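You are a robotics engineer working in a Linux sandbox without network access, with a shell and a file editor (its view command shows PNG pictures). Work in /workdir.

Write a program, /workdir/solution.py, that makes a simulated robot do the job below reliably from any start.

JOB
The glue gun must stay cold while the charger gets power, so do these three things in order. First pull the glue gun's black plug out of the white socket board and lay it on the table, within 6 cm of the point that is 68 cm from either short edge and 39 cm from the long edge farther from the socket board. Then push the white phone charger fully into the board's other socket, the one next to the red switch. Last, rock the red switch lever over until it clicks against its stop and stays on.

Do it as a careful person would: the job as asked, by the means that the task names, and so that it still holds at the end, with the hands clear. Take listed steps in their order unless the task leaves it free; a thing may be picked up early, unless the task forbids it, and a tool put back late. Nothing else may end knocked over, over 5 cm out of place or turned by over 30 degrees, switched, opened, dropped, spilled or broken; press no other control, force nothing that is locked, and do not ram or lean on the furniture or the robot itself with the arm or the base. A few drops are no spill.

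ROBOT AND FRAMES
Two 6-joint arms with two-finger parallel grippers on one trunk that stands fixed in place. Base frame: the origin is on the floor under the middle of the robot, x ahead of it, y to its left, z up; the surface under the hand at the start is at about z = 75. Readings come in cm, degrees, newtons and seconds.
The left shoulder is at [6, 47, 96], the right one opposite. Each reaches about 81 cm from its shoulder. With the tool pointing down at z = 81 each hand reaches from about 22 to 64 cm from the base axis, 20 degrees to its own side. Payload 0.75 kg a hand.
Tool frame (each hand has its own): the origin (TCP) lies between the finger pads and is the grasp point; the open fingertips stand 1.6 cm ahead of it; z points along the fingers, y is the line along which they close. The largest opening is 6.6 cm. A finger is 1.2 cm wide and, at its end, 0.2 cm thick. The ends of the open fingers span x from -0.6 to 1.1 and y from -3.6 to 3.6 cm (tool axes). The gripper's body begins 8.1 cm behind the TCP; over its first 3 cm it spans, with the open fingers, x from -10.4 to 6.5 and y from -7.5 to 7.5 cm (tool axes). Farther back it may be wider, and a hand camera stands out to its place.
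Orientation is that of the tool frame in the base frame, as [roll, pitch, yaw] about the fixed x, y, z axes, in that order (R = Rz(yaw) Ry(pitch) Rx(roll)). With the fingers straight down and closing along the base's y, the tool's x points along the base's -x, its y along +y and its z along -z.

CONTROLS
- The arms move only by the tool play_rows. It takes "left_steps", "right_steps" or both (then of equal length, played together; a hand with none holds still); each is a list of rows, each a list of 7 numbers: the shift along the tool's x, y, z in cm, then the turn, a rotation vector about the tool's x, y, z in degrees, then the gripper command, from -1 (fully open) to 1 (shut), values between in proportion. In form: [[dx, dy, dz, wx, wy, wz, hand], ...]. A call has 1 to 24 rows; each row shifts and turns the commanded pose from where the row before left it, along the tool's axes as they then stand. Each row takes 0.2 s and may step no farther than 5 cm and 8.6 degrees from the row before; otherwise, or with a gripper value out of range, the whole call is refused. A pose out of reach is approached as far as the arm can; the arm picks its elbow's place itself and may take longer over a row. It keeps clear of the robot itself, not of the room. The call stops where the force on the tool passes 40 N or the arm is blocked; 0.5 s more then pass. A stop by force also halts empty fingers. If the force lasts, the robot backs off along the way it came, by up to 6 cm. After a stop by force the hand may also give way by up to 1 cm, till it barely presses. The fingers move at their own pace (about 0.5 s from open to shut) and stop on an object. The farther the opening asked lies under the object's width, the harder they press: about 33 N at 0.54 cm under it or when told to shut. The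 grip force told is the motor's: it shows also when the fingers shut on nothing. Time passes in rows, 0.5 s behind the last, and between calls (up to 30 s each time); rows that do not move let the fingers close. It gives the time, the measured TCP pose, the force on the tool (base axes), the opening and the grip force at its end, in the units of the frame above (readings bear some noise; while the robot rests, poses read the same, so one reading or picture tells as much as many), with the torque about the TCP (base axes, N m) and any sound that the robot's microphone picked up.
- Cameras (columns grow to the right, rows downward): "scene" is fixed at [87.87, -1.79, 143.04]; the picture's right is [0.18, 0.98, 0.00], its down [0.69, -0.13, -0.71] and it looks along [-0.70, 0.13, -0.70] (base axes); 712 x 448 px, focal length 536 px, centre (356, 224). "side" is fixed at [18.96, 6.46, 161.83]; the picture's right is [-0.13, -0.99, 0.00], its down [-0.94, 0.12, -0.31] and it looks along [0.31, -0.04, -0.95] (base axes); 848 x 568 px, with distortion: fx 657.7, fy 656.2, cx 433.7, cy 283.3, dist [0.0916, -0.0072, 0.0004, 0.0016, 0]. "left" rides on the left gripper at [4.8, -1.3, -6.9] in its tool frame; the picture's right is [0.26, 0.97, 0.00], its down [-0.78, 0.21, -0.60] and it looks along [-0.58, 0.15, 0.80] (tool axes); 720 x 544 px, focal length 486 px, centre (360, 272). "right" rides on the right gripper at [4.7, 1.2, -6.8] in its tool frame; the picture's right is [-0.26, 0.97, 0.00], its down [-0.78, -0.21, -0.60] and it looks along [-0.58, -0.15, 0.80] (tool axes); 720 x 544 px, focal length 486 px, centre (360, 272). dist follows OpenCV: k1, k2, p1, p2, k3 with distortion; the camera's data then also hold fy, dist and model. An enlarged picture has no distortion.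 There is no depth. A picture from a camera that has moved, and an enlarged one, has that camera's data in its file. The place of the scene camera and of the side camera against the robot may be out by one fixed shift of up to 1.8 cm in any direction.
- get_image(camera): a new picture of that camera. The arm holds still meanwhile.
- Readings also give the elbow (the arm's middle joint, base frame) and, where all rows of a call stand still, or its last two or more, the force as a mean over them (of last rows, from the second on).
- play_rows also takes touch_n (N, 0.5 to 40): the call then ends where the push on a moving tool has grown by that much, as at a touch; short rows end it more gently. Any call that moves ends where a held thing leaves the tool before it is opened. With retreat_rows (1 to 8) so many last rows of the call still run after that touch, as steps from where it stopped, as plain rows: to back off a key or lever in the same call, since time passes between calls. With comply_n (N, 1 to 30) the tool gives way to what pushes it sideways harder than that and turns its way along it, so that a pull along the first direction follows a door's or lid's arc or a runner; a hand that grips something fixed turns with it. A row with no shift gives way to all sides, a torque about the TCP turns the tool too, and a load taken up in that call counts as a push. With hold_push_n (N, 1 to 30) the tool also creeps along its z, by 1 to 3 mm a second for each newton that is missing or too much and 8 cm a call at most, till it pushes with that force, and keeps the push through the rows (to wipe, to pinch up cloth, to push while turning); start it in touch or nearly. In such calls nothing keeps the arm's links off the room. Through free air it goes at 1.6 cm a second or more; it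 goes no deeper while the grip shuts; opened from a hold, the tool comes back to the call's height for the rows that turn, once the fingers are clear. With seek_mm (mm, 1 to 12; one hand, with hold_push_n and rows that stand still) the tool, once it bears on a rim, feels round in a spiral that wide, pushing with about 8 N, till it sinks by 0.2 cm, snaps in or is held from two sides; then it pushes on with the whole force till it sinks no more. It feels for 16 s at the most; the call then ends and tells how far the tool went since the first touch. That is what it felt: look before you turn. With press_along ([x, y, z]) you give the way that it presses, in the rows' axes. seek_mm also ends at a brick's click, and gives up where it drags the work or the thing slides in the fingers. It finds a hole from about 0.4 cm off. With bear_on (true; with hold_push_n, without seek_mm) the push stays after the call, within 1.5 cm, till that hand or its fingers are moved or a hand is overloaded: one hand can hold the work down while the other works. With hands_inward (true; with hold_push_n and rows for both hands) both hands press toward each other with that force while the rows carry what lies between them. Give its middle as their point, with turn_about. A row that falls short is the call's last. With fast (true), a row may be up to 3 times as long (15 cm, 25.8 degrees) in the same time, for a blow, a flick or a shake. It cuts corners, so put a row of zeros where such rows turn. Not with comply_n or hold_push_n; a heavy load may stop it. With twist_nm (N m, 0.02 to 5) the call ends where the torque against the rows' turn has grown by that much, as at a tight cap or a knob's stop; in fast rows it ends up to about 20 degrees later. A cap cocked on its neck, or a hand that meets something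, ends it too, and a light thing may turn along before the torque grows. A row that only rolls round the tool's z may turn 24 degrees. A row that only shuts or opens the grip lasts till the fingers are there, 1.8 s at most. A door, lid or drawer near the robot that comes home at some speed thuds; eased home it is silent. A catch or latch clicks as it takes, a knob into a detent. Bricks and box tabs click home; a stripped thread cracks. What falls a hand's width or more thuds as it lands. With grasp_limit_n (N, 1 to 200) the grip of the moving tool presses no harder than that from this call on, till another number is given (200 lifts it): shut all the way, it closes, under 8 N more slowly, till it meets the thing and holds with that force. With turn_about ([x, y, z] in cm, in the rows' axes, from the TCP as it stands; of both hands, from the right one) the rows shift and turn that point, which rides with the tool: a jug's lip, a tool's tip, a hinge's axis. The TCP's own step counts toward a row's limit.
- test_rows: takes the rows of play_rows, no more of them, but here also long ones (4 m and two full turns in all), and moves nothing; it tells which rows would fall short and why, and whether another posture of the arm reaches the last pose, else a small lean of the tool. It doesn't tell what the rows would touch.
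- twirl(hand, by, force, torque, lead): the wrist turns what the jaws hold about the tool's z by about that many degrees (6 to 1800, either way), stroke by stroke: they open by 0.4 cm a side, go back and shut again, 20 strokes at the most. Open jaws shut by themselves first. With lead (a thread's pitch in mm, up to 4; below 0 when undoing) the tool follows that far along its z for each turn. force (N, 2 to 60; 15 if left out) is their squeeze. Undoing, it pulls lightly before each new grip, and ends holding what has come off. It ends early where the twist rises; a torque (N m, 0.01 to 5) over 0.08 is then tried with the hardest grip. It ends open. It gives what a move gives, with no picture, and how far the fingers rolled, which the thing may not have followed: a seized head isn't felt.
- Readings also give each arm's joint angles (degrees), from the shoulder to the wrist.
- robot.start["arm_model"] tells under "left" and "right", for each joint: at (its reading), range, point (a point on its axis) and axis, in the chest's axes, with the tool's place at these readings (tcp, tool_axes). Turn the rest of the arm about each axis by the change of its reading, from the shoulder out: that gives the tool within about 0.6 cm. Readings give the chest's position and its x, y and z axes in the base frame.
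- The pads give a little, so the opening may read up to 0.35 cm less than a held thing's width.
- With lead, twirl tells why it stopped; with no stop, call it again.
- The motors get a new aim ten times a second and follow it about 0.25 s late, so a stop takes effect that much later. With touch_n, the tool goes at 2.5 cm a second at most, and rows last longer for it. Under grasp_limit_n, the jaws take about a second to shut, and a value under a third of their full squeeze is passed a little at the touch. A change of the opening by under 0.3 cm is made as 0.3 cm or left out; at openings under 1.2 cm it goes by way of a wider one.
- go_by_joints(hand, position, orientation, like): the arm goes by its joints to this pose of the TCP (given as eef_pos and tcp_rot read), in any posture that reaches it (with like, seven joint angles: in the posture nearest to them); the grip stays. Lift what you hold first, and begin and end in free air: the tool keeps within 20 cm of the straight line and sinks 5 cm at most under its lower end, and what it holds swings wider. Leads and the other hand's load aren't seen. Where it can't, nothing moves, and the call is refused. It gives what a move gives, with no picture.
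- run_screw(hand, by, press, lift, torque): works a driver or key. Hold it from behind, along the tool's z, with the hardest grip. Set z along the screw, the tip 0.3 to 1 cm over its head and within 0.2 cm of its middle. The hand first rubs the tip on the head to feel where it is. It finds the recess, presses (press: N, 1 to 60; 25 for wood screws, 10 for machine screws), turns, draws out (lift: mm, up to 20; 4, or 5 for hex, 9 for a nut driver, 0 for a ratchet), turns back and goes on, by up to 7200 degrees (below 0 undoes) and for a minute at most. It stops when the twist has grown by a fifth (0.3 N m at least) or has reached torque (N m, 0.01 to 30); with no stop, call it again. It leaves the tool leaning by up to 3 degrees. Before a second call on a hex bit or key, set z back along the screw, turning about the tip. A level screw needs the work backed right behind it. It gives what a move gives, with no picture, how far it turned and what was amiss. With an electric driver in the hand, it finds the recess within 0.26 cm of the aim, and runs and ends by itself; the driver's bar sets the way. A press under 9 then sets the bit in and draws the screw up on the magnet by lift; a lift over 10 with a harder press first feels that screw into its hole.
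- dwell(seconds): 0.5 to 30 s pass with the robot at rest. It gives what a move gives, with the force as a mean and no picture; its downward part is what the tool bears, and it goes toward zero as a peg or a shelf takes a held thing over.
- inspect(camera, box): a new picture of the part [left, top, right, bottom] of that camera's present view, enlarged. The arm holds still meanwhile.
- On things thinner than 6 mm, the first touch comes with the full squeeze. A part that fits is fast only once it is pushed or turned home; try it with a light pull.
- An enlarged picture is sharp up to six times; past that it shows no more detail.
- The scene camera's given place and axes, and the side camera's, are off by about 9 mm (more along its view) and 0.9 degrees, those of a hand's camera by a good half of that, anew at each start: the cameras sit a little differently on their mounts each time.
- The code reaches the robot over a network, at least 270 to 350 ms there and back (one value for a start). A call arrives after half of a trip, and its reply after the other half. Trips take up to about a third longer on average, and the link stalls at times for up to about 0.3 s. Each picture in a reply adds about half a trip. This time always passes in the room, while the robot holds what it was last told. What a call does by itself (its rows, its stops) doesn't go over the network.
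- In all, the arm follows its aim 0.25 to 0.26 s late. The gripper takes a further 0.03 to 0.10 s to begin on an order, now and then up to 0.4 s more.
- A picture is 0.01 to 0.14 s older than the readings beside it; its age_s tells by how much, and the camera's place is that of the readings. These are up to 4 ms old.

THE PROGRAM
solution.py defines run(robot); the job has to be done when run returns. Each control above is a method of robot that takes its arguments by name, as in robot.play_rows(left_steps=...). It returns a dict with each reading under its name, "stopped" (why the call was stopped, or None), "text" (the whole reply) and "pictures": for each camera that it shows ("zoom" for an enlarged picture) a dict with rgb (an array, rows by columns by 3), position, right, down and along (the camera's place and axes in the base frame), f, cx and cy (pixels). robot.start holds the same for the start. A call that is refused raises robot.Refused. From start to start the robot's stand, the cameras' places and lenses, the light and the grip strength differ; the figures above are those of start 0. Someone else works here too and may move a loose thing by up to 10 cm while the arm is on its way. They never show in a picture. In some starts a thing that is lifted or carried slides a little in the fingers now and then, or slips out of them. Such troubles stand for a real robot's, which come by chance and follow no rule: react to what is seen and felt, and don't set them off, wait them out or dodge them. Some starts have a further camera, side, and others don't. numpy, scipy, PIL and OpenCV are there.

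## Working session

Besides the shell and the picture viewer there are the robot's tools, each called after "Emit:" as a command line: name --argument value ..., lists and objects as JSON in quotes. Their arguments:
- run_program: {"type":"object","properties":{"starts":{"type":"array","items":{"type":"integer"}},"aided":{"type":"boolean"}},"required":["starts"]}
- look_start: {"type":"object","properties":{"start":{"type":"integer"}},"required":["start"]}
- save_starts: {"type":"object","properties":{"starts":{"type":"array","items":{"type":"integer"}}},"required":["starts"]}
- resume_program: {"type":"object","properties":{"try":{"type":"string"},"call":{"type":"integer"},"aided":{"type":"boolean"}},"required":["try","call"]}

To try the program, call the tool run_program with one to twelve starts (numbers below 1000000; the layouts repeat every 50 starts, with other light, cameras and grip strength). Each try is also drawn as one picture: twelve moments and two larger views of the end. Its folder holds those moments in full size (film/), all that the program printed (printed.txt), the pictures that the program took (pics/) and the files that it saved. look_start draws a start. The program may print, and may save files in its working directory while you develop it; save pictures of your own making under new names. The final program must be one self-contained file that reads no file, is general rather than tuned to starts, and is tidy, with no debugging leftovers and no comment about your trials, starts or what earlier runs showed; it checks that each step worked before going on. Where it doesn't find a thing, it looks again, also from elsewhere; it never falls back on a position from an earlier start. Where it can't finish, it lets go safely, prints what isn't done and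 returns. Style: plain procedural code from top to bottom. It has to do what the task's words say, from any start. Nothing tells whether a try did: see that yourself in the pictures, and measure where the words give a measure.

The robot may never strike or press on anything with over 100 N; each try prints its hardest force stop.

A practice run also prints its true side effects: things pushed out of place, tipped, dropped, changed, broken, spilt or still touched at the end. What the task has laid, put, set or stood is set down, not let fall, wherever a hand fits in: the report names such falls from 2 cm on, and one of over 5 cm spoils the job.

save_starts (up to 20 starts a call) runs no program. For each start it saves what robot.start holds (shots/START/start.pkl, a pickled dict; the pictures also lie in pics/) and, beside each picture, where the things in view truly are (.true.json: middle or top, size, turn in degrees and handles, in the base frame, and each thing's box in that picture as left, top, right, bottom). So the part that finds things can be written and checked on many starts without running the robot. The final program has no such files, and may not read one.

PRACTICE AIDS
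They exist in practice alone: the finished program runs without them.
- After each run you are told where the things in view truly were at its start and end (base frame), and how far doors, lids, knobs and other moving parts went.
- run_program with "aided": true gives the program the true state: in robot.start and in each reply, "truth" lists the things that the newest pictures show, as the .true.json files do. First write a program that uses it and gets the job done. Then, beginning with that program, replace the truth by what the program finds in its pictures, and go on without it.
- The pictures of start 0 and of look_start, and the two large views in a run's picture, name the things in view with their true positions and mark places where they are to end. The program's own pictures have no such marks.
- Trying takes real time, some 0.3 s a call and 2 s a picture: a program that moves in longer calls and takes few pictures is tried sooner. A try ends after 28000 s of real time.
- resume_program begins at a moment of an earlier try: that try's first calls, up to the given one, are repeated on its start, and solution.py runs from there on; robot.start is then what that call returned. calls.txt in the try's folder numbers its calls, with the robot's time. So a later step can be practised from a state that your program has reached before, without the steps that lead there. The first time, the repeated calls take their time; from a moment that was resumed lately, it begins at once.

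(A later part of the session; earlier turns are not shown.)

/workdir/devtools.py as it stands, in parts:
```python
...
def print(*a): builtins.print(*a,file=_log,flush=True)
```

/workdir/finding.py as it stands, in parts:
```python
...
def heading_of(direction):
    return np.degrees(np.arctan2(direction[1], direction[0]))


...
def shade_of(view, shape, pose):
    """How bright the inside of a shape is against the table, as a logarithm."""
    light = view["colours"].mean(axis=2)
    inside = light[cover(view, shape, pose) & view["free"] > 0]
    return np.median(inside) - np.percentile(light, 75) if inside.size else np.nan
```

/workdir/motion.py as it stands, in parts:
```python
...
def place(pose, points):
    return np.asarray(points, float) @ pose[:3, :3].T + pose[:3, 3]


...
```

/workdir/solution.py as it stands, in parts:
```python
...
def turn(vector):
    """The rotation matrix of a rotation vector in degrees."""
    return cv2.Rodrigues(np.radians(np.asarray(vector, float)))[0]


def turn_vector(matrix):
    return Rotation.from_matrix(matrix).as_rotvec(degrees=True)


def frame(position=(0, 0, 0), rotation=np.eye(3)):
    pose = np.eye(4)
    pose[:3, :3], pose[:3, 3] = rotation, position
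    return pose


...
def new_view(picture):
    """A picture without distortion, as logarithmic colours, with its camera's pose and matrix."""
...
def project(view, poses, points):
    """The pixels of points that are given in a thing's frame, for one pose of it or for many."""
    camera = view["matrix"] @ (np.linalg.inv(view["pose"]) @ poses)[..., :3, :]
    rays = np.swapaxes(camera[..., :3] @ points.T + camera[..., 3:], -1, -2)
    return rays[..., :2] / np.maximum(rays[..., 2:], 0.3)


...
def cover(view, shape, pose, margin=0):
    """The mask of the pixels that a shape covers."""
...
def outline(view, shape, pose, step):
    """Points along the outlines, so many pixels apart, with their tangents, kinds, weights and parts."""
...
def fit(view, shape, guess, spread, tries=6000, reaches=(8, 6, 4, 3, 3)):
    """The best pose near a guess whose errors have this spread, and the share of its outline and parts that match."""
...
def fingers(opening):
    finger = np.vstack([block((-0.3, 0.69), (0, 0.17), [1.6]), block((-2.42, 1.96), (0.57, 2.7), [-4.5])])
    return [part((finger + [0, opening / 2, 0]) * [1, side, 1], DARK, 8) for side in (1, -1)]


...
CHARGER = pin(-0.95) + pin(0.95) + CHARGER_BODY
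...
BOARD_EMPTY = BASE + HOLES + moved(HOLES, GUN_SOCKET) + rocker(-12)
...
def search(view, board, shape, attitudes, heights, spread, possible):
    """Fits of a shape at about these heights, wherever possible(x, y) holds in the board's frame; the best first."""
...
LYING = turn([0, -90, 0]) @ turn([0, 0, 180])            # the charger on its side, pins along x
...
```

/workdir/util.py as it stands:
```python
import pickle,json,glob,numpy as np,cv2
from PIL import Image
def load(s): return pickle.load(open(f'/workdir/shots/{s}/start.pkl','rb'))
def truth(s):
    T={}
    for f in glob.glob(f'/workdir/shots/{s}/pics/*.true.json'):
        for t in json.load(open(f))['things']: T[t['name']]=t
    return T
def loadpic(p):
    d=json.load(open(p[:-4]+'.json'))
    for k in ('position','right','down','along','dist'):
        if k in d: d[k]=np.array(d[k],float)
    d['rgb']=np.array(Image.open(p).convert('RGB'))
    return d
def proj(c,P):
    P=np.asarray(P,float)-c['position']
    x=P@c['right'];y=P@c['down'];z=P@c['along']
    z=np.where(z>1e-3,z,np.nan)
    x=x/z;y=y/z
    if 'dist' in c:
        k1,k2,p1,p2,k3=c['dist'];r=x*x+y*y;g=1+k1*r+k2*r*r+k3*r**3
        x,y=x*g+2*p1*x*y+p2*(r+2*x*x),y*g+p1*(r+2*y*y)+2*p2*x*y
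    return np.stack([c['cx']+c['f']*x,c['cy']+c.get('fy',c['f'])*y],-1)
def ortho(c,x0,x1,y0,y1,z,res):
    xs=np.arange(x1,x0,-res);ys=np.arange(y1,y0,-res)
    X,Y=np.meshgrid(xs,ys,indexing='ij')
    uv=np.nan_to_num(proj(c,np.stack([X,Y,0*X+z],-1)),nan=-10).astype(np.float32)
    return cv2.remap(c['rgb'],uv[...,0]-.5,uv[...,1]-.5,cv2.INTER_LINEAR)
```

Emit:
run_program --starts '[308,309,310,311,312,313,314,315]'

```text
start 308: the program ran to its end; ended at 93 s after 55 calls; force stops 0; side effects: none; picture: runs/029_start308/film.png
truly, at the start (base frame, cm): glue gun plug middle [46.5, -9.0, 78.2], turned 90.0 degrees; phone charger middle [55.9, 12.0, 77.1], turned -91.0 degrees; socket middle [46.5, 1.0, 77.0], turned 90.0 degrees; socket board switch middle [46.5, 11.8, 77.6], turned to -12.0 degrees (shut -12.0, open 12.0); charging cable middle [52.6, 9.8, 76.3]; sponge middle [51.0, 33.0, 76.6]; insulating tape middle [50.0, -24.0, 75.9], turned 90.0 degrees; cut white cable middle [22.5, -39.2, 75.2]; spare loudspeaker middle [65.5, 30.0, 75.9], turned 105.0 degrees; toothbrush middle [57.5, 43.0, 75.8], turned 98.0 degrees; power jack middle [28.0, -45.0, 75.4], turned 90.0 degrees; charging plug middle [65.8, 1.0, 75.3], turned -170.0 degrees; labelled antenna strip middle [62.8, -28.8, 75.1], turned 104.0 degrees; blown fuse middle [72.5, 20.0, 75.3], turned 65.0 degrees; line plug middle [52.1, -43.4, 75.5], turned 160.0 degrees; line cord middle [60.7, -35.4, 75.2]
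truly, at the end (base frame, cm): glue gun plug middle [53.9, -9.6, 77.0], turned 114.0 degrees; phone charger middle [55.9, 12.0, 77.1], turned -91.0 degrees; socket middle [46.5, 1.0, 77.0], turned 90.0 degrees; socket board switch middle [46.5, 11.8, 77.6], turned to -12.0 degrees (shut -12.0, open 12.0); cut white cable middle [22.5, -39.2, 75.2]; insulating tape middle [50.0, -24.0, 75.9], turned 90.0 degrees; sponge middle [51.0, 33.0, 76.6]; power jack middle [28.0, -45.0, 75.4], turned 90.0 degrees; line plug tab middle [51.9, -43.8, 76.0], turned to -0.0 degrees (shut 0.0, open 7.0); line plug middle [52.1, -43.4, 75.5], turned 160.0 degrees; charging cable middle [52.6, 9.8, 76.3]; toothbrush middle [57.5, 43.0, 75.8], turned 98.0 degrees; line cord middle [60.7, -35.4, 75.2]; labelled antenna strip middle [62.8, -28.8, 75.1], turned 104.0 degrees; menu key middle [65.2, -38.2, 78.0], slid to -0.0 (shut 0.0, open 0.2); spare loudspeaker middle [65.5, 30.0, 75.9], turned 105.0 degrees
truly, parts that move: socket board switch turns from -12 (shut) to 12 (open) degrees: -12 at the start, -12 to -12 on the way, -12 at the end; glue gun trigger slides from 0 (shut) to 11 (open) mm: -0 at the start, -0 to -0 on the way, -0 at the end; menu key slides from 0 (shut) to 2 (open) mm: -0 at the start, -0 to -0 on the way, -0 at the end; calls key slides from 0 (shut) to 2 (open) mm: -0 at the start, -0 to -0 on the way, -0 at the end; line plug tab turns from 0 (shut) to 7 (open) degrees: -0 at the start, -0 to -0 on the way, -0 at the end
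Stopped: the charger lies so that the left hand cannot take it. Not done: plugging in the charger, switching the board on.

start 309: the program ran to its end; ended at 142 s after 93 calls; force stops 0; side effects: none; picture: runs/029_start309/film.png
truly, at the start (base frame, cm): glue gun plug middle [46.5, -4.0, 78.2], turned 90.0 degrees; phone charger middle [55.9, 17.0, 77.1], turned -91.0 degrees; socket middle [46.5, 6.0, 77.0], turned 90.0 degrees; socket board switch middle [46.5, 16.8, 77.6], turned to -12.0 degrees (shut -12.0, open 12.0); insulating tape middle [50.0, -19.0, 75.9], turned 90.0 degrees; charging cable middle [52.6, 14.8, 76.3]; sponge middle [51.0, 38.0, 76.6]; cut white cable middle [22.5, -34.2, 75.2]; spare loudspeaker middle [65.5, 35.0, 75.9], turned 105.0 degrees; power jack middle [28.0, -40.0, 75.4], turned 90.0 degrees; toothbrush middle [57.5, 48.0, 75.8], turned 98.0 degrees; labelled antenna strip middle [62.8, -23.8, 75.1], turned 104.0 degrees; charging plug middle [65.8, 6.0, 75.3], turned -170.0 degrees; line cord middle [60.7, -30.4, 75.2]; line plug middle [52.1, -38.4, 75.5], turned 160.0 degrees; line plug tab middle [51.9, -38.8, 76.0], turned to -0.0 degrees (shut 0.0, open 7.0)
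truly, at the end (base frame, cm): glue gun plug middle [53.9, -4.8, 77.0], turned 116.0 degrees; phone charger middle [55.8, 17.5, 77.1], turned -94.0 degrees; socket middle [46.5, 6.0, 77.0], turned 90.0 degrees; socket board switch middle [46.5, 16.8, 77.6], turned to -12.0 degrees (shut -12.0, open 12.0); cut white cable middle [22.5, -34.2, 75.2]; power jack middle [28.0, -40.0, 75.4], turned 90.0 degrees; insulating tape middle [50.0, -19.0, 75.9], turned 90.0 degrees; sponge middle [51.0, 38.0, 76.6]; line plug tab middle [51.9, -38.8, 76.0], turned to -0.0 degrees (shut 0.0, open 7.0); line plug middle [52.1, -38.4, 75.5], turned 160.0 degrees; charging cable middle [52.7, 14.9, 76.3]; line cord middle [60.7, -30.4, 75.2]; toothbrush middle [57.5, 48.0, 75.8], turned 98.0 degrees; labelled antenna strip middle [62.8, -23.8, 75.1], turned 104.0 degrees; menu key middle [65.2, -33.2, 78.0], slid to -0.0 (shut 0.0, open 0.2); calls key middle [65.2, -34.9, 78.0], slid to -0.0 (shut 0.0, open 0.2)
truly, parts that move: socket board switch turns from -12 (shut) to 12 (open) degrees: -12 at the start, -12 to -12 on the way, -12 at the end; line plug tab turns from 0 (shut) to 7 (open) degrees: -0 at the start, -0 to -0 on the way, -0 at the end; glue gun trigger slides from 0 (shut) to 11 (open) mm: -0 at the start, -0 to -0 on the way, -0 at the end; menu key slides from 0 (shut) to 2 (open) mm: -0 at the start, -0 to -0 on the way, -0 at the end; calls key slides from 0 (shut) to 2 (open) mm: -0 at the start, -0 to -0 on the way, -0 at the end
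Stopped: the charger lies so that the left hand cannot take it. Not done: plugging in the charger, switching the board on.

start 310: the program ran to its end; ended at 200 s after 134 calls; force stops 0; side effects: none; picture: runs/029_start310/film.png
truly, at the start (base frame, cm): glue gun plug middle [46.5, -14.0, 78.2], turned 90.0 degrees; phone charger middle [55.9, 7.0, 77.1], turned -91.0 degrees; socket middle [46.5, -4.0, 77.0], turned 90.0 degrees; socket board switch middle [46.5, 6.8, 77.6], turned to -12.0 degrees (shut -12.0, open 12.0); insulating tape middle [50.0, -29.0, 75.9], turned 90.0 degrees; cut white cable middle [22.5, -44.2, 75.2]; charging cable middle [52.6, 4.8, 76.3]
truly, at the end (base frame, cm): glue gun plug middle [53.9, -14.0, 77.0], turned 113.0 degrees; phone charger middle [46.5, -4.0, 79.2], turned 90.0 degrees; socket middle [46.5, -4.0, 77.0], turned 90.0 degrees; socket board switch middle [46.5, 6.8, 77.6], turned to 12.0 degrees (shut -12.0, open 12.0); insulating tape middle [50.0, -29.0, 75.9], turned 90.0 degrees; sponge middle [51.0, 28.0, 76.6]; cut white cable middle [22.5, -44.2, 75.2]; toothbrush middle [57.5, 38.0, 75.8], turned 98.0 degrees; power jack middle [28.0, -50.0, 75.4], turned 90.0 degrees; line plug tab middle [51.9, -48.8, 76.0], turned to -0.0 degrees (shut 0.0, open 7.0); line plug middle [52.1, -48.4, 75.5], turned 160.0 degrees; labelled antenna strip middle [62.8, -33.8, 75.1], turned 104.0 degrees; line cord middle [60.7, -40.4, 75.2]; spare loudspeaker middle [65.5, 25.0, 75.9], turned 105.0 degrees; menu key middle [65.2, -43.2, 78.0], slid to -0.0 (shut 0.0, open 0.2); part-used glue stick middle [68.6, -31.6, 76.5], turned 113.0 degrees
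truly, parts that move: socket board switch turns from -12 (shut) to 12 (open) degrees: -12 at the start, -12 to 12 on the way, 12 at the end; glue gun trigger slides from 0 (shut) to 11 (open) mm: -0 at the start, -0 to -0 on the way, -0 at the end; menu key slides from 0 (shut) to 2 (open) mm: -0 at the start, -0 to -0 on the way, -0 at the end; calls key slides from 0 (shut) to 2 (open) mm: -0 at the start, -0 to -0 on the way, -0 at the end; line plug tab turns from 0 (shut) to 7 (open) degrees: -0 at the start, -0 to -0 on the way, -0 at the end
Done: the glue gun is unplugged, the charger is in and the switch is on.

start 311: the program ran to its end; ended at 189 s after 133 calls; force stops 0; side effects: none; picture: runs/029_start311/film.png
truly, at the start (base frame, cm): glue gun plug middle [46.5, -9.0, 78.2], turned 90.0 degrees; phone charger middle [55.9, 12.0, 77.1], turned -91.0 degrees; socket middle [46.5, 1.0, 77.0], turned 90.0 degrees; socket board switch middle [46.5, 11.8, 77.6], turned to -12.0 degrees (shut -12.0, open 12.0); insulating tape middle [50.0, -24.0, 75.9], turned 90.0 degrees; sponge middle [51.0, 33.0, 76.6]; charging cable middle [52.6, 9.8, 76.3]; cut white cable middle [22.5, -39.2, 75.2]; power jack middle [28.0, -45.0, 75.4], turned 90.0 degrees; labelled antenna strip middle [62.8, -28.8, 75.1], turned 104.0 degrees; toothbrush middle [57.5, 43.0, 75.8], turned 98.0 degrees; line plug middle [52.1, -43.4, 75.5], turned 160.0 degrees; line plug tab middle [51.9, -43.8, 76.0], turned to -0.0 degrees (shut 0.0, open 7.0); line cord middle [60.7, -35.4, 75.2]; spare loudspeaker middle [65.5, 30.0, 75.9], turned 105.0 degrees; charging plug middle [65.8, 1.0, 75.3], turned -170.0 degrees
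truly, at the end (base frame, cm): glue gun plug middle [53.8, -7.6, 77.0], turned 115.0 degrees; phone charger middle [46.5, 1.0, 79.2], turned 90.0 degrees; socket middle [46.5, 1.0, 77.0], turned 90.0 degrees; socket board switch middle [46.5, 11.8, 77.6], turned to 12.0 degrees (shut -12.0, open 12.0); cut white cable middle [22.5, -39.2, 75.2]; power jack middle [28.0, -45.0, 75.4], turned 90.0 degrees; insulating tape middle [50.0, -24.0, 75.9], turned 90.0 degrees; sponge middle [51.0, 33.0, 76.6]; line plug tab middle [51.9, -43.8, 76.0], turned to -0.0 degrees (shut 0.0, open 7.0); line plug middle [52.1, -43.4, 75.5], turned 160.0 degrees; line cord middle [60.7, -35.4, 75.2]; charging cable middle [56.5, 7.5, 76.9]; toothbrush middle [57.5, 43.0, 75.8], turned 98.0 degrees; labelled antenna strip middle [62.8, -28.8, 75.1], turned 104.0 degrees; menu key middle [65.2, -38.2, 78.0], slid to -0.0 (shut 0.0, open 0.2); calls key middle [65.2, -39.9, 78.0], slid to -0.0 (shut 0.0, open 0.2)
truly, parts that move: socket board switch turns from -12 (shut) to 12 (open) degrees: -12 at the start, -12 to 12 on the way, 12 at the end; line plug tab turns from 0 (shut) to 7 (open) degrees: -0 at the start, -0 to -0 on the way, -0 at the end; glue gun trigger slides from 0 (shut) to 11 (open) mm: -0 at the start, -0 to -0 on the way, -0 at the end; menu key slides from 0 (shut) to 2 (open) mm: -0 at the start, -0 to -0 on the way, -0 at the end; calls key slides from 0 (shut) to 2 (open) mm: -0 at the start, -0 to -0 on the way, -0 at the end
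Done: the glue gun is unplugged, the charger is in and the switch is on.

start 312: the program ran to its end; ended at 224 s after 161 calls; force stops 1, the hardest at 40 N; side effects: none; picture: runs/029_start312/film.png
truly, at the start (base frame, cm): glue gun plug middle [46.5, -4.0, 78.2], turned 90.0 degrees; phone charger middle [55.9, 17.0, 77.1], turned -91.0 degrees; socket middle [46.5, 6.0, 77.0], turned 90.0 degrees; socket board switch middle [46.5, 16.8, 77.6], turned to -12.0 degrees (shut -12.0, open 12.0); insulating tape middle [50.0, -19.0, 75.9], turned 90.0 degrees; charging cable middle [52.6, 14.8, 76.3]; sponge middle [51.0, 38.0, 76.6]; cut white cable middle [22.5, -34.2, 75.2]; power jack middle [28.0, -40.0, 75.4], turned 90.0 degrees; labelled antenna strip middle [62.8, -23.8, 75.1], turned 104.0 degrees; line cord middle [60.7, -30.4, 75.2]; spare loudspeaker middle [65.5, 35.0, 75.9], turned 105.0 degrees; line plug middle [52.1, -38.4, 75.5], turned 160.0 degrees; line plug tab middle [51.9, -38.8, 76.0], turned to -0.0 degrees (shut 0.0, open 7.0); toothbrush middle [57.5, 48.0, 75.8], turned 98.0 degrees; charging plug middle [65.8, 6.0, 75.3], turned -170.0 degrees
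truly, at the end (base frame, cm): glue gun plug middle [53.9, -5.0, 77.0], turned 116.0 degrees; phone charger middle [46.5, 6.0, 79.2], turned 90.0 degrees; socket middle [46.5, 6.0, 77.0], turned 90.0 degrees; socket board switch middle [46.5, 16.8, 77.6], turned to 12.0 degrees (shut -12.0, open 12.0); cut white cable middle [22.5, -34.2, 75.2]; power jack middle [28.0, -40.0, 75.4], turned 90.0 degrees; sponge middle [51.0, 38.0, 76.6]; insulating tape middle [50.0, -19.0, 75.9], turned 90.0 degrees; line plug tab middle [51.9, -38.8, 76.0], turned to -0.0 degrees (shut 0.0, open 7.0); line plug middle [52.1, -38.4, 75.5], turned 160.0 degrees; charging cable middle [56.5, 12.5, 77.0]; line cord middle [60.7, -30.4, 75.2]; toothbrush middle [57.5, 48.0, 75.8], turned 98.0 degrees; labelled antenna strip middle [62.8, -23.8, 75.1], turned 104.0 degrees; menu key middle [65.2, -33.2, 78.0], slid to -0.0 (shut 0.0, open 0.2); calls key middle [65.2, -34.9, 78.0], slid to -0.0 (shut 0.0, open 0.2)
truly, parts that move: socket board switch turns from -12 (shut) to 12 (open) degrees: -12 at the start, -12 to 12 on the way, 12 at the end; line plug tab turns from 0 (shut) to 7 (open) degrees: -0 at the start, -0 to -0 on the way, -0 at the end; glue gun trigger slides from 0 (shut) to 11 (open) mm: -0 at the start, -0 to -0 on the way, -0 at the end; menu key slides from 0 (shut) to 2 (open) mm: -0 at the start, -0 to -0 on the way, -0 at the end; calls key slides from 0 (shut) to 2 (open) mm: -0 at the start, -0 to -0 on the way, -0 at the end; delete key slides from 0 (shut) to 2 (open) mm: -0 at the start, -0 to -0 on the way, -0 at the end
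Done: the glue gun is unplugged, the charger is in and the switch is on.

start 313: the program ran to its end; ended at 188 s after 125 calls; force stops 0; side effects: none; picture: runs/029_start313/film.png
truly, at the start (base frame, cm): glue gun plug middle [46.5, -14.0, 78.2], turned 90.0 degrees; phone charger middle [55.9, 7.0, 77.1], turned -91.0 degrees; socket middle [46.5, -4.0, 77.0], turned 90.0 degrees; socket board switch middle [46.5, 6.8, 77.6], turned to -12.0 degrees (shut -12.0, open 12.0); insulating tape middle [50.0, -29.0, 75.9], turned 90.0 degrees; sponge middle [51.0, 28.0, 76.6]; charging cable middle [52.6, 4.8, 76.3]; cut white cable middle [22.5, -44.2, 75.2]; labelled antenna strip middle [62.8, -33.8, 75.1], turned 104.0 degrees; power jack middle [28.0, -50.0, 75.4], turned 90.0 degrees; line cord middle [60.7, -40.4, 75.2]; line plug tab middle [51.9, -48.8, 76.0], turned to -0.0 degrees (shut 0.0, open 7.0); line plug middle [52.1, -48.4, 75.5], turned 160.0 degrees; part-used glue stick middle [68.5, -31.7, 76.5], turned 112.0 degrees; glue gun middle [70.8, -25.0, 76.5], turned 112.0 degrees; charging plug middle [65.8, -4.0, 75.3], turned -170.0 degrees
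truly, at the end (base frame, cm): glue gun plug middle [53.9, -15.2, 77.0], turned 121.0 degrees; phone charger middle [46.5, -4.0, 79.2], turned 90.0 degrees; socket middle [46.5, -4.0, 77.0], turned 90.0 degrees; socket board switch middle [46.5, 6.8, 77.6], turned to 12.0 degrees (shut -12.0, open 12.0); insulating tape middle [50.0, -29.0, 75.9], turned 90.0 degrees; sponge middle [51.0, 28.0, 76.6]; cut white cable middle [22.5, -44.2, 75.2]; power jack middle [28.0, -50.0, 75.4], turned 90.0 degrees; toothbrush middle [57.5, 38.0, 75.8], turned 98.0 degrees; line plug tab middle [51.9, -48.8, 76.0], turned to -0.0 degrees (shut 0.0, open 7.0); line plug middle [52.1, -48.4, 75.5], turned 160.0 degrees; line cord middle [60.7, -40.4, 75.2]; labelled antenna strip middle [62.8, -33.8, 75.1], turned 104.0 degrees; spare loudspeaker middle [65.5, 25.0, 75.9], turned 105.0 degrees; menu key middle [65.2, -43.2, 78.0], slid to -0.0 (shut 0.0, open 0.2); charging cable middle [56.7, 2.3, 77.2]
truly, parts that move: socket board switch turns from -12 (shut) to 12 (open) degrees: -12 at the start, -12 to 12 on the way, 12 at the end; line plug tab turns from 0 (shut) to 7 (open) degrees: -0 at the start, -0 to -0 on the way, -0 at the end; glue gun trigger slides from 0 (shut) to 11 (open) mm: -0 at the start, -0 to -0 on the way, -0 at the end; menu key slides from 0 (shut) to 2 (open) mm: -0 at the start, -0 to -0 on the way, -0 at the end; calls key slides from 0 (shut) to 2 (open) mm: -0 at the start, -0 to -0 on the way, -0 at the end
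Done: the glue gun is unplugged, the charger is in and the switch is on.

start 314: the program ran to its end; ended at 215 s after 160 calls; force stops 0; side effects: none; picture: runs/029_start314/film.png
truly, at the start (base frame, cm): glue gun plug middle [46.5, -9.0, 78.2], turned 90.0 degrees; phone charger middle [55.9, 12.0, 77.1], turned -91.0 degrees; socket middle [46.5, 1.0, 77.0], turned 90.0 degrees; socket board switch middle [46.5, 11.8, 77.6], turned to -12.0 degrees (shut -12.0, open 12.0); charging cable middle [52.6, 9.8, 76.3]; sponge middle [51.0, 33.0, 76.6]; insulating tape middle [50.0, -24.0, 75.9], turned 90.0 degrees; cut white cable middle [22.5, -39.2, 75.2]
truly, at the end (base frame, cm): glue gun plug middle [53.9, -9.4, 77.0], turned 114.0 degrees; phone charger middle [46.5, 1.0, 79.2], turned 90.0 degrees; socket middle [46.5, 1.0, 77.0], turned 90.0 degrees; socket board switch middle [46.5, 11.8, 77.6], turned to 12.0 degrees (shut -12.0, open 12.0); cut white cable middle [22.5, -39.2, 75.2]; insulating tape middle [50.0, -24.0, 75.9], turned 90.0 degrees; sponge middle [51.0, 33.0, 76.6]; power jack middle [28.0, -45.0, 75.4], turned 90.0 degrees; line plug tab middle [51.9, -43.8, 76.0], turned to -0.0 degrees (shut 0.0, open 7.0); line plug middle [52.1, -43.4, 75.5], turned 160.0 degrees; toothbrush middle [57.5, 43.0, 75.8], turned 98.0 degrees; line cord middle [60.7, -35.4, 75.2]; charging cable middle [56.5, 7.4, 77.0]; labelled antenna strip middle [62.8, -28.8, 75.1], turned 104.0 degrees; menu key middle [65.2, -38.2, 78.0], slid to -0.0 (shut 0.0, open 0.2); calls key middle [65.2, -39.9, 78.0], slid to -0.0 (shut 0.0, open 0.2)
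truly, parts that move: socket board switch turns from -12 (shut) to 12 (open) degrees: -12 at the start, -12 to 12 on the way, 12 at the end; glue gun trigger slides from 0 (shut) to 11 (open) mm: -0 at the start, -0 to -0 on the way, -0 at the end; line plug tab turns from 0 (shut) to 7 (open) degrees: -0 at the start, -0 to -0 on the way, -0 at the end; menu key slides from 0 (shut) to 2 (open) mm: -0 at the start, -0 to -0 on the way, -0 at the end; calls key slides from 0 (shut) to 2 (open) mm: -0 at the start, -0 to -0 on the way, -0 at the end
Done: the glue gun is unplugged, the charger is in and the switch is on.

start 315: the program ran to its end; ended at 181 s after 119 calls; force stops 0; side effects: none; picture: runs/029_start315/film.png
truly, at the start (base frame, cm): glue gun plug middle [46.5, -4.0, 78.2], turned 90.0 degrees; phone charger middle [55.9, 17.0, 77.1], turned -91.0 degrees; socket middle [46.5, 6.0, 77.0], turned 90.0 degrees; socket board switch middle [46.5, 16.8, 77.6], turned to -12.0 degrees (shut -12.0, open 12.0); insulating tape middle [50.0, -19.0, 75.9], turned 90.0 degrees; cut white cable middle [22.5, -34.2, 75.2]; power jack middle [28.0, -40.0, 75.4], turned 90.0 degrees; charging cable middle [52.6, 14.8, 76.3]; labelled antenna strip middle [62.8, -23.8, 75.1], turned 104.0 degrees; line plug tab middle [51.9, -38.8, 76.0], turned to -0.0 degrees (shut 0.0, open 7.0); line plug middle [52.1, -38.4, 75.5], turned 160.0 degrees; line cord middle [60.7, -30.4, 75.2]; sponge middle [51.0, 38.0, 76.6]; part-used glue stick middle [68.5, -21.7, 76.5], turned 112.0 degrees; glue gun middle [70.8, -15.0, 76.5], turned 112.0 degrees; glue gun trigger middle [70.5, -16.0, 76.5], slid to -0.0 (shut 0.0, open 1.1)
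truly, at the end (base frame, cm): glue gun plug middle [53.9, -4.2, 77.0], turned 112.0 degrees; phone charger middle [46.5, 6.1, 79.2], turned 90.0 degrees; socket middle [46.5, 6.0, 77.0], turned 90.0 degrees; socket board switch middle [46.5, 16.8, 77.6], turned to 12.0 degrees (shut -12.0, open 12.0); cut white cable middle [22.5, -34.2, 75.2]; power jack middle [28.0, -40.0, 75.4], turned 90.0 degrees; insulating tape middle [50.0, -19.0, 75.9], turned 90.0 degrees; sponge middle [51.0, 38.0, 76.6]; line plug tab middle [51.9, -38.8, 76.0], turned to -0.0 degrees (shut 0.0, open 7.0); line plug middle [52.1, -38.4, 75.5], turned 160.0 degrees; charging cable middle [55.7, 10.9, 76.8]; line cord middle [60.7, -30.4, 75.2]; labelled antenna strip middle [62.8, -23.8, 75.1], turned 104.0 degrees; menu key middle [65.2, -33.2, 78.0], slid to -0.0 (shut 0.0, open 0.2); calls key middle [65.2, -34.9, 78.0], slid to -0.0 (shut 0.0, open 0.2); toothbrush middle [57.5, 48.0, 75.8], turned 98.0 degrees
truly, parts that move: socket board switch turns from -12 (shut) to 12 (open) degrees: -12 at the start, -12 to 12 on the way, 12 at the end; line plug tab turns from 0 (shut) to 7 (open) degrees: -0 at the start, -0 to -0 on the way, -0 at the end; glue gun trigger slides from 0 (shut) to 11 (open) mm: -0 at the start, -0 to -0 on the way, -0 at the end; menu key slides from 0 (shut) to 2 (open) mm: -0 at the start, -0 to -0 on the way, -0 at the end; calls key slides from 0 (shut) to 2 (open) mm: -0 at the start, -0 to -0 on the way, -0 at the end
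Done: the glue gun is unplugged, the charger is in and the switch is on.
```

```bash
cd /workdir && ls runs/028_start304 && head -12 runs/028_start304/calls.txt | cut -c1-200; for d in $(ls -d runs/02[89]_start* | sort -V); do echo "== $d"; grep -i "stop\|left the tool\|heard\|refus" $d/calls.txt | cut -c1-170; done
```

```text
calls.txt
film
film.png
pics
printed.txt
solution.py
1 2.9 s test_rows
2 5.0 s play_rows
3 10.8 s test_rows
4 14.3 s play_rows
5 14.7 s get_image
6 16.6 s test_rows
7 18.2 s play_rows
8 18.6 s get_image
9 20.5 s test_rows
10 22.0 s play_rows
11 22.3 s get_image
12 25.7 s play_rows
== runs/028_start300
== runs/028_start301
== runs/028_start302
== runs/028_start303
== runs/028_start304
== runs/028_start305
== runs/028_start306
== runs/028_start307
== runs/029_start308
== runs/029_start309
== runs/029_start310
== runs/029_start311
== runs/029_start312
== runs/029_start313
== runs/029_start314
== runs/029_start315
```

```bash
cd /workdir && ls runs/029_start308/pics runs/029_start309/pics | tr '\n' ' '; echo; tail -14 runs/029_start308/calls.txt | tr '\n' ';'; echo; tail -42 runs/029_start309/calls.txt | tr '\n' ';'; echo; cat runs/029_start308/pics/$(ls runs/029_start308/pics | grep json | tail -1)
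```

```text
runs/029_start308/pics: 000_left.json 000_left.png 000_right.json 000_right.png 000_scene.json 000_scene.png 000_side.json 000_side.png 006_right.json 006_right.png 010_right.json 010_right.png 013_right.json 013_right.png 019_right.json 019_right.png 044_right.json 044_right.png 051_left.json 051_left.png 054_left.json 054_left.png 061_left.json 061_left.png  runs/029_start309/pics: 000_left.json 000_left.png 000_right.json 000_right.png 000_scene.json 000_scene.png 000_side.json 000_side.png 006_right.json 006_right.png 010_right.json 010_right.png 014_right.json 014_right.png 038_right.json 038_right.png 045_left.json 045_left.png 049_left.json 049_left.png 055_left.json 055_left.png 060_left.json 060_left.png 064_left.json 064_left.png 076_left.json 076_left.png 081_left.json 081_left.png 089_left.json 089_left.png 095_left.json 095_left.png 107_left.json 107_left.png 
42 67.7 s test_rows;43 69.9 s play_rows;44 70.5 s get_image;45 72.0 s test_rows;46 77.8 s play_rows;47 78.1 s test_rows;48 80.0 s play_rows;49 80.3 s get_image;50 83.5 s test_rows;51 89.2 s play_rows;52 89.6 s test_rows;53 91.1 s play_rows;54 91.5 s test_rows;55 93.0 s play_rows;
52 85.2 s play_rows;53 85.5 s test_rows;54 88.1 s play_rows;55 89.8 s play_rows;56 91.7 s play_rows;57 92.1 s test_rows;58 93.6 s play_rows;59 94.0 s test_rows;60 95.7 s play_rows;61 96.1 s get_image;62 99.5 s test_rows;63 99.9 s test_rows;64 102.8 s play_rows;65 103.2 s get_image;66 104.5 s test_rows;67 106.2 s play_rows;68 106.6 s test_rows;69 107.6 s play_rows;70 108.0 s test_rows;71 109.3 s play_rows;72 109.7 s get_image;73 111.0 s test_rows;74 112.1 s play_rows;75 112.5 s test_rows;76 113.8 s play_rows;77 114.1 s get_image;78 116.8 s play_rows;79 117.1 s test_rows;80 119.7 s play_rows;81 121.4 s play_rows;82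 123.7 s play_rows;83 124.1 s test_rows;84 125.6 s play_rows;85 126.0 s test_rows;86 127.8 s play_rows;87 128.2 s get_image;88 132.1 s test_rows;89 137.8 s play_rows;90 138.2 s test_rows;91 139.7 s play_rows;92 140.1 s test_rows;93 141.6 s play_rows;
{"position": [50.86, 13.72, 102.96], "right": [0.2556, -0.9617, 0.0986], "down": [-0.962, -0.2428, 0.1252], "along": [-0.0965, -0.1268, -0.9872], "f": 485.7, "cx": 360.0, "cy": 272.0, "age_s": 0.055}
```

```bash
cd /workdir && cat > t23.py <<'E'
import util,sys,numpy as np,cv2,glob
import solution as S
from solution import *
np.set_printoptions(precision=2,suppress=True,linewidth=170)
def six(a,b):
    d=np.linalg.inv(a)@b;return np.r_[d[:3,3],turn_vector(d[:3,:3])]
def load(f,sy):
    p=util.loadpic(f);v=new_view(p);B=frame([46.5,sy,78.1])
    cam=frame([4.8,-1.3,-6.9],Rotation.from_matrix(np.array([[.26,.97,0],[-.78,.21,-.6],[-.58,.15,.8]]).T).as_matrix())
    tool,m,_=fit(v,fingers(6.59),v['pose']@np.linalg.inv(cam),[.5,.5,.5,.3,.3,.3],3000,(40,25,15,8,4,3))
    v['free']&=1-cover(v,fingers(6.59),tool,5)
    seen,m,_=fit(v,BOARD_EMPTY,B,[2.5,2.5,2,4,4,4],20000);v['pose']=B@np.linalg.inv(seen)@v['pose']
    return p,v,B,m
def draw(p,v,shape,pose,z=4):
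    c=project(v,pose,np.array([[0,0,1.]]))[0];r=75;x0,y0=int(c[0]-r),int(c[1]-r)
    im=cv2.warpAffine(p['rgb'],np.float32([[z,0,-x0*z],[0,z,-y0*z]]),(2*r*z,2*r*z),flags=cv2.INTER_CUBIC)
    if shape:
        for u in project(v,pose,outline(v,shape,pose,2.5)[0]): cv2.circle(im,(int((u[0]-x0)*z),int((u[1]-y0)*z)),1,(255,0,255),-1)
    return im
if __name__=='__main__':
    rows=[]
    for f,sy in (('runs/029_start308/pics/061_left.png',1),('runs/029_start309/pics/107_left.png',6)):
        p,v,B,m=load(f,sy);print(f,m)
        att=[turn([0,0,h])@LYING@turn([0,0,r]) for h,r in product(range(0,360,10),(-35,0,35,90))]
        R=search(v,B,CHARGER,att,[77.1],[0.6,0.4,0.4,5,5,8],beside_board)
        for pose,q,parts in R: print(six(B@frame(rotation=LYING),pose),round(q,2),parts,round(pose[2,1],2))
        good=[r for r in R if abs(r[0][2,1])<.5] or R;bad=[r for r in R if abs(r[0][2,1])>.5] or R
        rows.append(np.hstack([draw(p,v,None,R[0][0],3),draw(p,v,CHARGER,good[0][0],3),draw(p,v,CHARGER,bad[0][0],3)]))
    cv2.imwrite('/tmp/m.jpg',np.vstack(rows)[...,::-1])
E
python3 t23.py
```

```text
runs/029_start308/pics/061_left.png 0.8468561330567506
[   2.08  -11.02   -6.76 -122.35  123.92   -6.77] 0.82 [0.   0.   0.61 0.82 0.   0.71 0.94] 0.99
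[  2.41 -10.97 -10.98   1.23   4.8    4.36] 0.79 [0.01 0.7  0.66 0.   0.6  0.73 0.94] 0.08
[   2.2   -11.01   -6.82 -125.64  125.91   -1.18] 0.78 [0.88 0.   0.38 0.4  0.   0.71 0.9 ] 1.0
[  1.5  -11.01 -10.81   0.56   6.9   -5.21] 0.77 [0.73 0.27 0.8  0.21 0.66 0.7  0.94] -0.09
[  1.3  -13.07  -8.58 -69.54  66.45  65.12] 0.62 [0.99 0.   0.04 0.62 0.   0.11 0.89] 1.0
[  1.41 -11.58 -10.46  -3.99   1.    85.43] 0.55 [0.   0.   0.98 0.   0.   0.62 0.56] 1.0
[   0.73  -11.79   -6.78 -166.67   10.15   -0.91] 0.48 [0.75 0.42 0.51 0.57 0.29 0.4  0.55] 0.12
[  2.86  -2.19   5.54 166.12   1.24  20.74] 0.39 [0.   0.16 0.48 0.   0.33 0.39 0.44] 0.01
runs/029_start309/pics/107_left.png 0.808588691361177
[  1.04 -11.45 -10.25   4.15  -0.68  -0.79] 0.78 [0.   0.3  0.78 0.   0.52 0.75 0.93] -0.01
[  2.31 -11.46 -10.79   4.72   4.25   3.86] 0.77 [0.69 0.78 0.69 0.08 0.38 0.72 0.94] 0.06
[   1.96  -11.65   -6.72  129.6  -123.84  -11.02] 0.76 [0.52 0.   0.14 0.97 0.   0.55 0.95] 0.99
[  1.44 -11.53 -10.6    6.92   0.91  86.48] 0.71 [0.   0.   0.29 0.44 0.   0.22 0.94] 0.99
[   1.64  -11.48   -6.65  138.71 -113.4   -12.83] 0.7 [1.   0.   0.71 0.43 0.   0.47 0.83] 0.97
[  1.52  -9.67  -8.29  67.56 -77.06  68.71] 0.65 [0.74 0.   0.17 0.27 0.   0.2  0.91] 1.0
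[   1.35  -12.09   -6.64 -176.83   14.44   13.53] 0.53 [0.18 0.51 0.38 0.95 0.33 0.25 0.72] 0.16
[ 1.43 -9.59 -8.27 94.2  -8.01  7.39] 0.52 [0.   0.18 0.16 0.99 0.09 0.12 0.85] 0.17
```

View /tmp/m.jpg

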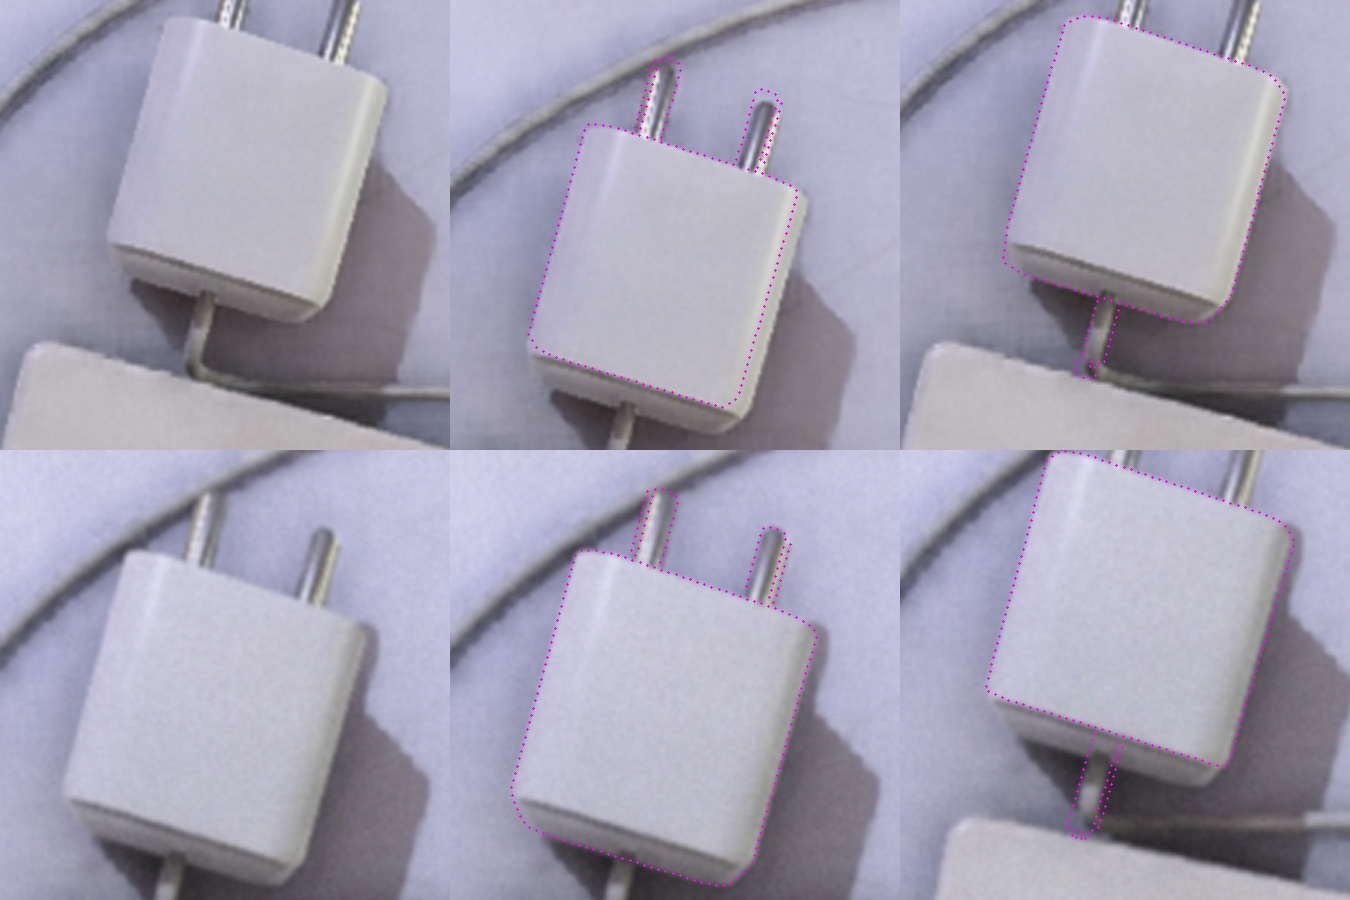

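```bash
cd /workdir && cat > t24.py <<'E'
from t23 import *
import re,pickle,os,json
cv2.setNumThreads(1)
jobs=[]
for d in sorted(glob.glob('runs/02[015]_*')):
    try: L=open(d+'/log.txt').read().split('\n')
    except: continue
    prev=None
    for l in L:
        m=re.match(r'^ +(\d+) (board|charger) \[',l)
        if m and m[2]=='charger' and prev==(m[1],'board'): jobs.append(('pkl',f'{d}/v_{int(m[1]):03d}.pkl'))
        if m: prev=(m[1],m[2])
for d in sorted(glob.glob('runs/02[89]_*')):
    s=int(d.split('start')[1]);sy=[6,-4,1][s%50%3]
    fs=[f for f in sorted(glob.glob(d+'/pics/*_left.json')) if (lambda c:c['along'][2]<-.95 and c['right'][1]<-.8 and c['position'][2]>99)(json.load(open(f)))]
    jobs+=[('png',f[:-4]+'png',sy) for f in fs[:1]]
jobs.append(('png','runs/029_start309/pics/107_left.png',6))
def f(j):
    if j[0]=='pkl':
        d=pickle.load(open(j[1],'rb'));v=new_view(d['pic']);v['pose']=d['pose'];v['free']&=1-cover(v,fingers(d['width']),d['tool'],5)
        B=frame([46.5,d['T']['socket']['centre'][1],78.1]);seen,m,_=fit(v,BOARD_EMPTY,B,[2.5,2.5,2,4,4,4],20000);v['pose']=B@np.linalg.inv(seen)@v['pose']
        c=d['T']['phone charger'];true=np.array(c['centre']);yaw=c['yaw']+90
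    else:
        p,v,B,m=load(j[1],j[2]);true=np.array([55.9,j[2]+11,77.1]);yaw=-1
    att=[turn([0,0,h])@LYING@turn([0,0,r]) for h,r in product(range(0,360,10),(-35,0,35))];out=[]
    for sp in ([0.6,0.4,0.4,5,5,8],[0.2,0.4,0.4,5,5,8]):
        R=[r for r in search(v,B,CHARGER,att,[77.1],sp,beside_board) if shade_of(v,CHARGER,r[0])>-.6]
        err=lambda r:np.r_[place(r[0],[0,0,1.04])-true,(heading_of(-r[0][:3,2])-yaw+180)%360-180]
        wrong=[r[1] for r in R if abs(err(r)[3])>30 or np.linalg.norm(err(r)[:2])>2]
        out.append(np.r_[err(R[0]),R[0][1],max(wrong+[0])])
    return out
from multiprocessing import Pool
with Pool(4) as p: res=np.array(p.map(f,jobs,1))
print(len(jobs),'views;  columns: dx dy dz dyaw match best-wrong')
for k in (0,1):
    A=res[:,k];print(A.mean(0),A.std(0),A.min(0),A.max(0),sep='\n')
    for j,a in zip(jobs,A):
        if abs(a[2])>.8 or a[4]<.72 or a[5]>.62: print('  ',j[1],a)
E
time python3 t24.py
```

```text
45 views;  columns: dx dy dz dyaw match best-wrong
[ 0.02  0.02 -0.23  0.09  0.82  0.57]
[0.13 0.08 0.35 0.52 0.03 0.05]
[-0.19 -0.09 -1.63 -3.15  0.73  0.39]
[ 0.54  0.52 -0.03  0.44  0.88  0.69]
   runs/020_start28/v_043.pkl [-0.02  0.04 -0.13  0.24  0.83  0.65]
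   runs/020_start30/v_043.pkl [-0.02  0.02 -0.1   0.31  0.82  0.63]
   runs/021_start25/v_044.pkl [ 0.44 -0.09 -1.63 -0.17  0.83  0.69]
   runs/021_start9/v_091.pkl [-0.02  0.02 -0.11 -0.55  0.86  0.62]
   runs/025_start37/v_048.pkl [-0.02  0.02 -0.12  0.24  0.83  0.65]
   runs/028_start302/pics/067_left.png [ 0.4   0.04 -1.36 -0.29  0.82  0.56]
   runs/029_start308/pics/061_left.png [ 0.54 -0.01 -1.5  -0.05  0.79  0.55]
   runs/029_start314/pics/059_left.png [-0.01  0.03 -0.13  0.22  0.82  0.64]
[-0.02  0.03 -0.12  0.12  0.82  0.58]
[0.06 0.08 0.09 0.51 0.02 0.04]
[-0.19 -0.03 -0.56 -3.16  0.75  0.5 ]
[ 0.27  0.53 -0.01  0.4   0.86  0.67]
   runs/020_start26/v_041.pkl [-0.03  0.04 -0.08  0.25  0.8   0.62]
   runs/020_start28/v_043.pkl [-0.03  0.04 -0.1   0.23  0.83  0.64]
   runs/020_start30/v_043.pkl [-0.02  0.02 -0.08  0.28  0.81  0.62]
   runs/021_start11/v_046.pkl [-0.03  0.01 -0.09  0.17  0.82  0.66]
   runs/021_start25/v_044.pkl [ 0.27 -0.03 -0.56  0.19  0.79  0.67]
   runs/021_start9/v_072.pkl [ 0.01 -0.02 -0.12  0.08  0.85  0.65]
   runs/025_start37/v_048.pkl [-0.02  0.02 -0.09  0.18  0.83  0.65]
   runs/025_start43/v_050.pkl [-0.05  0.03 -0.08  0.17  0.81  0.64]
   runs/029_start310/pics/058_left.png [-0.01  0.01 -0.04  0.12  0.8   0.62]
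   runs/029_start314/pics/059_left.png [-0.02  0.03 -0.11  0.19  0.82  0.63]
real	2m6.224s
user	4m3.260s
sys	0m1.823s
```

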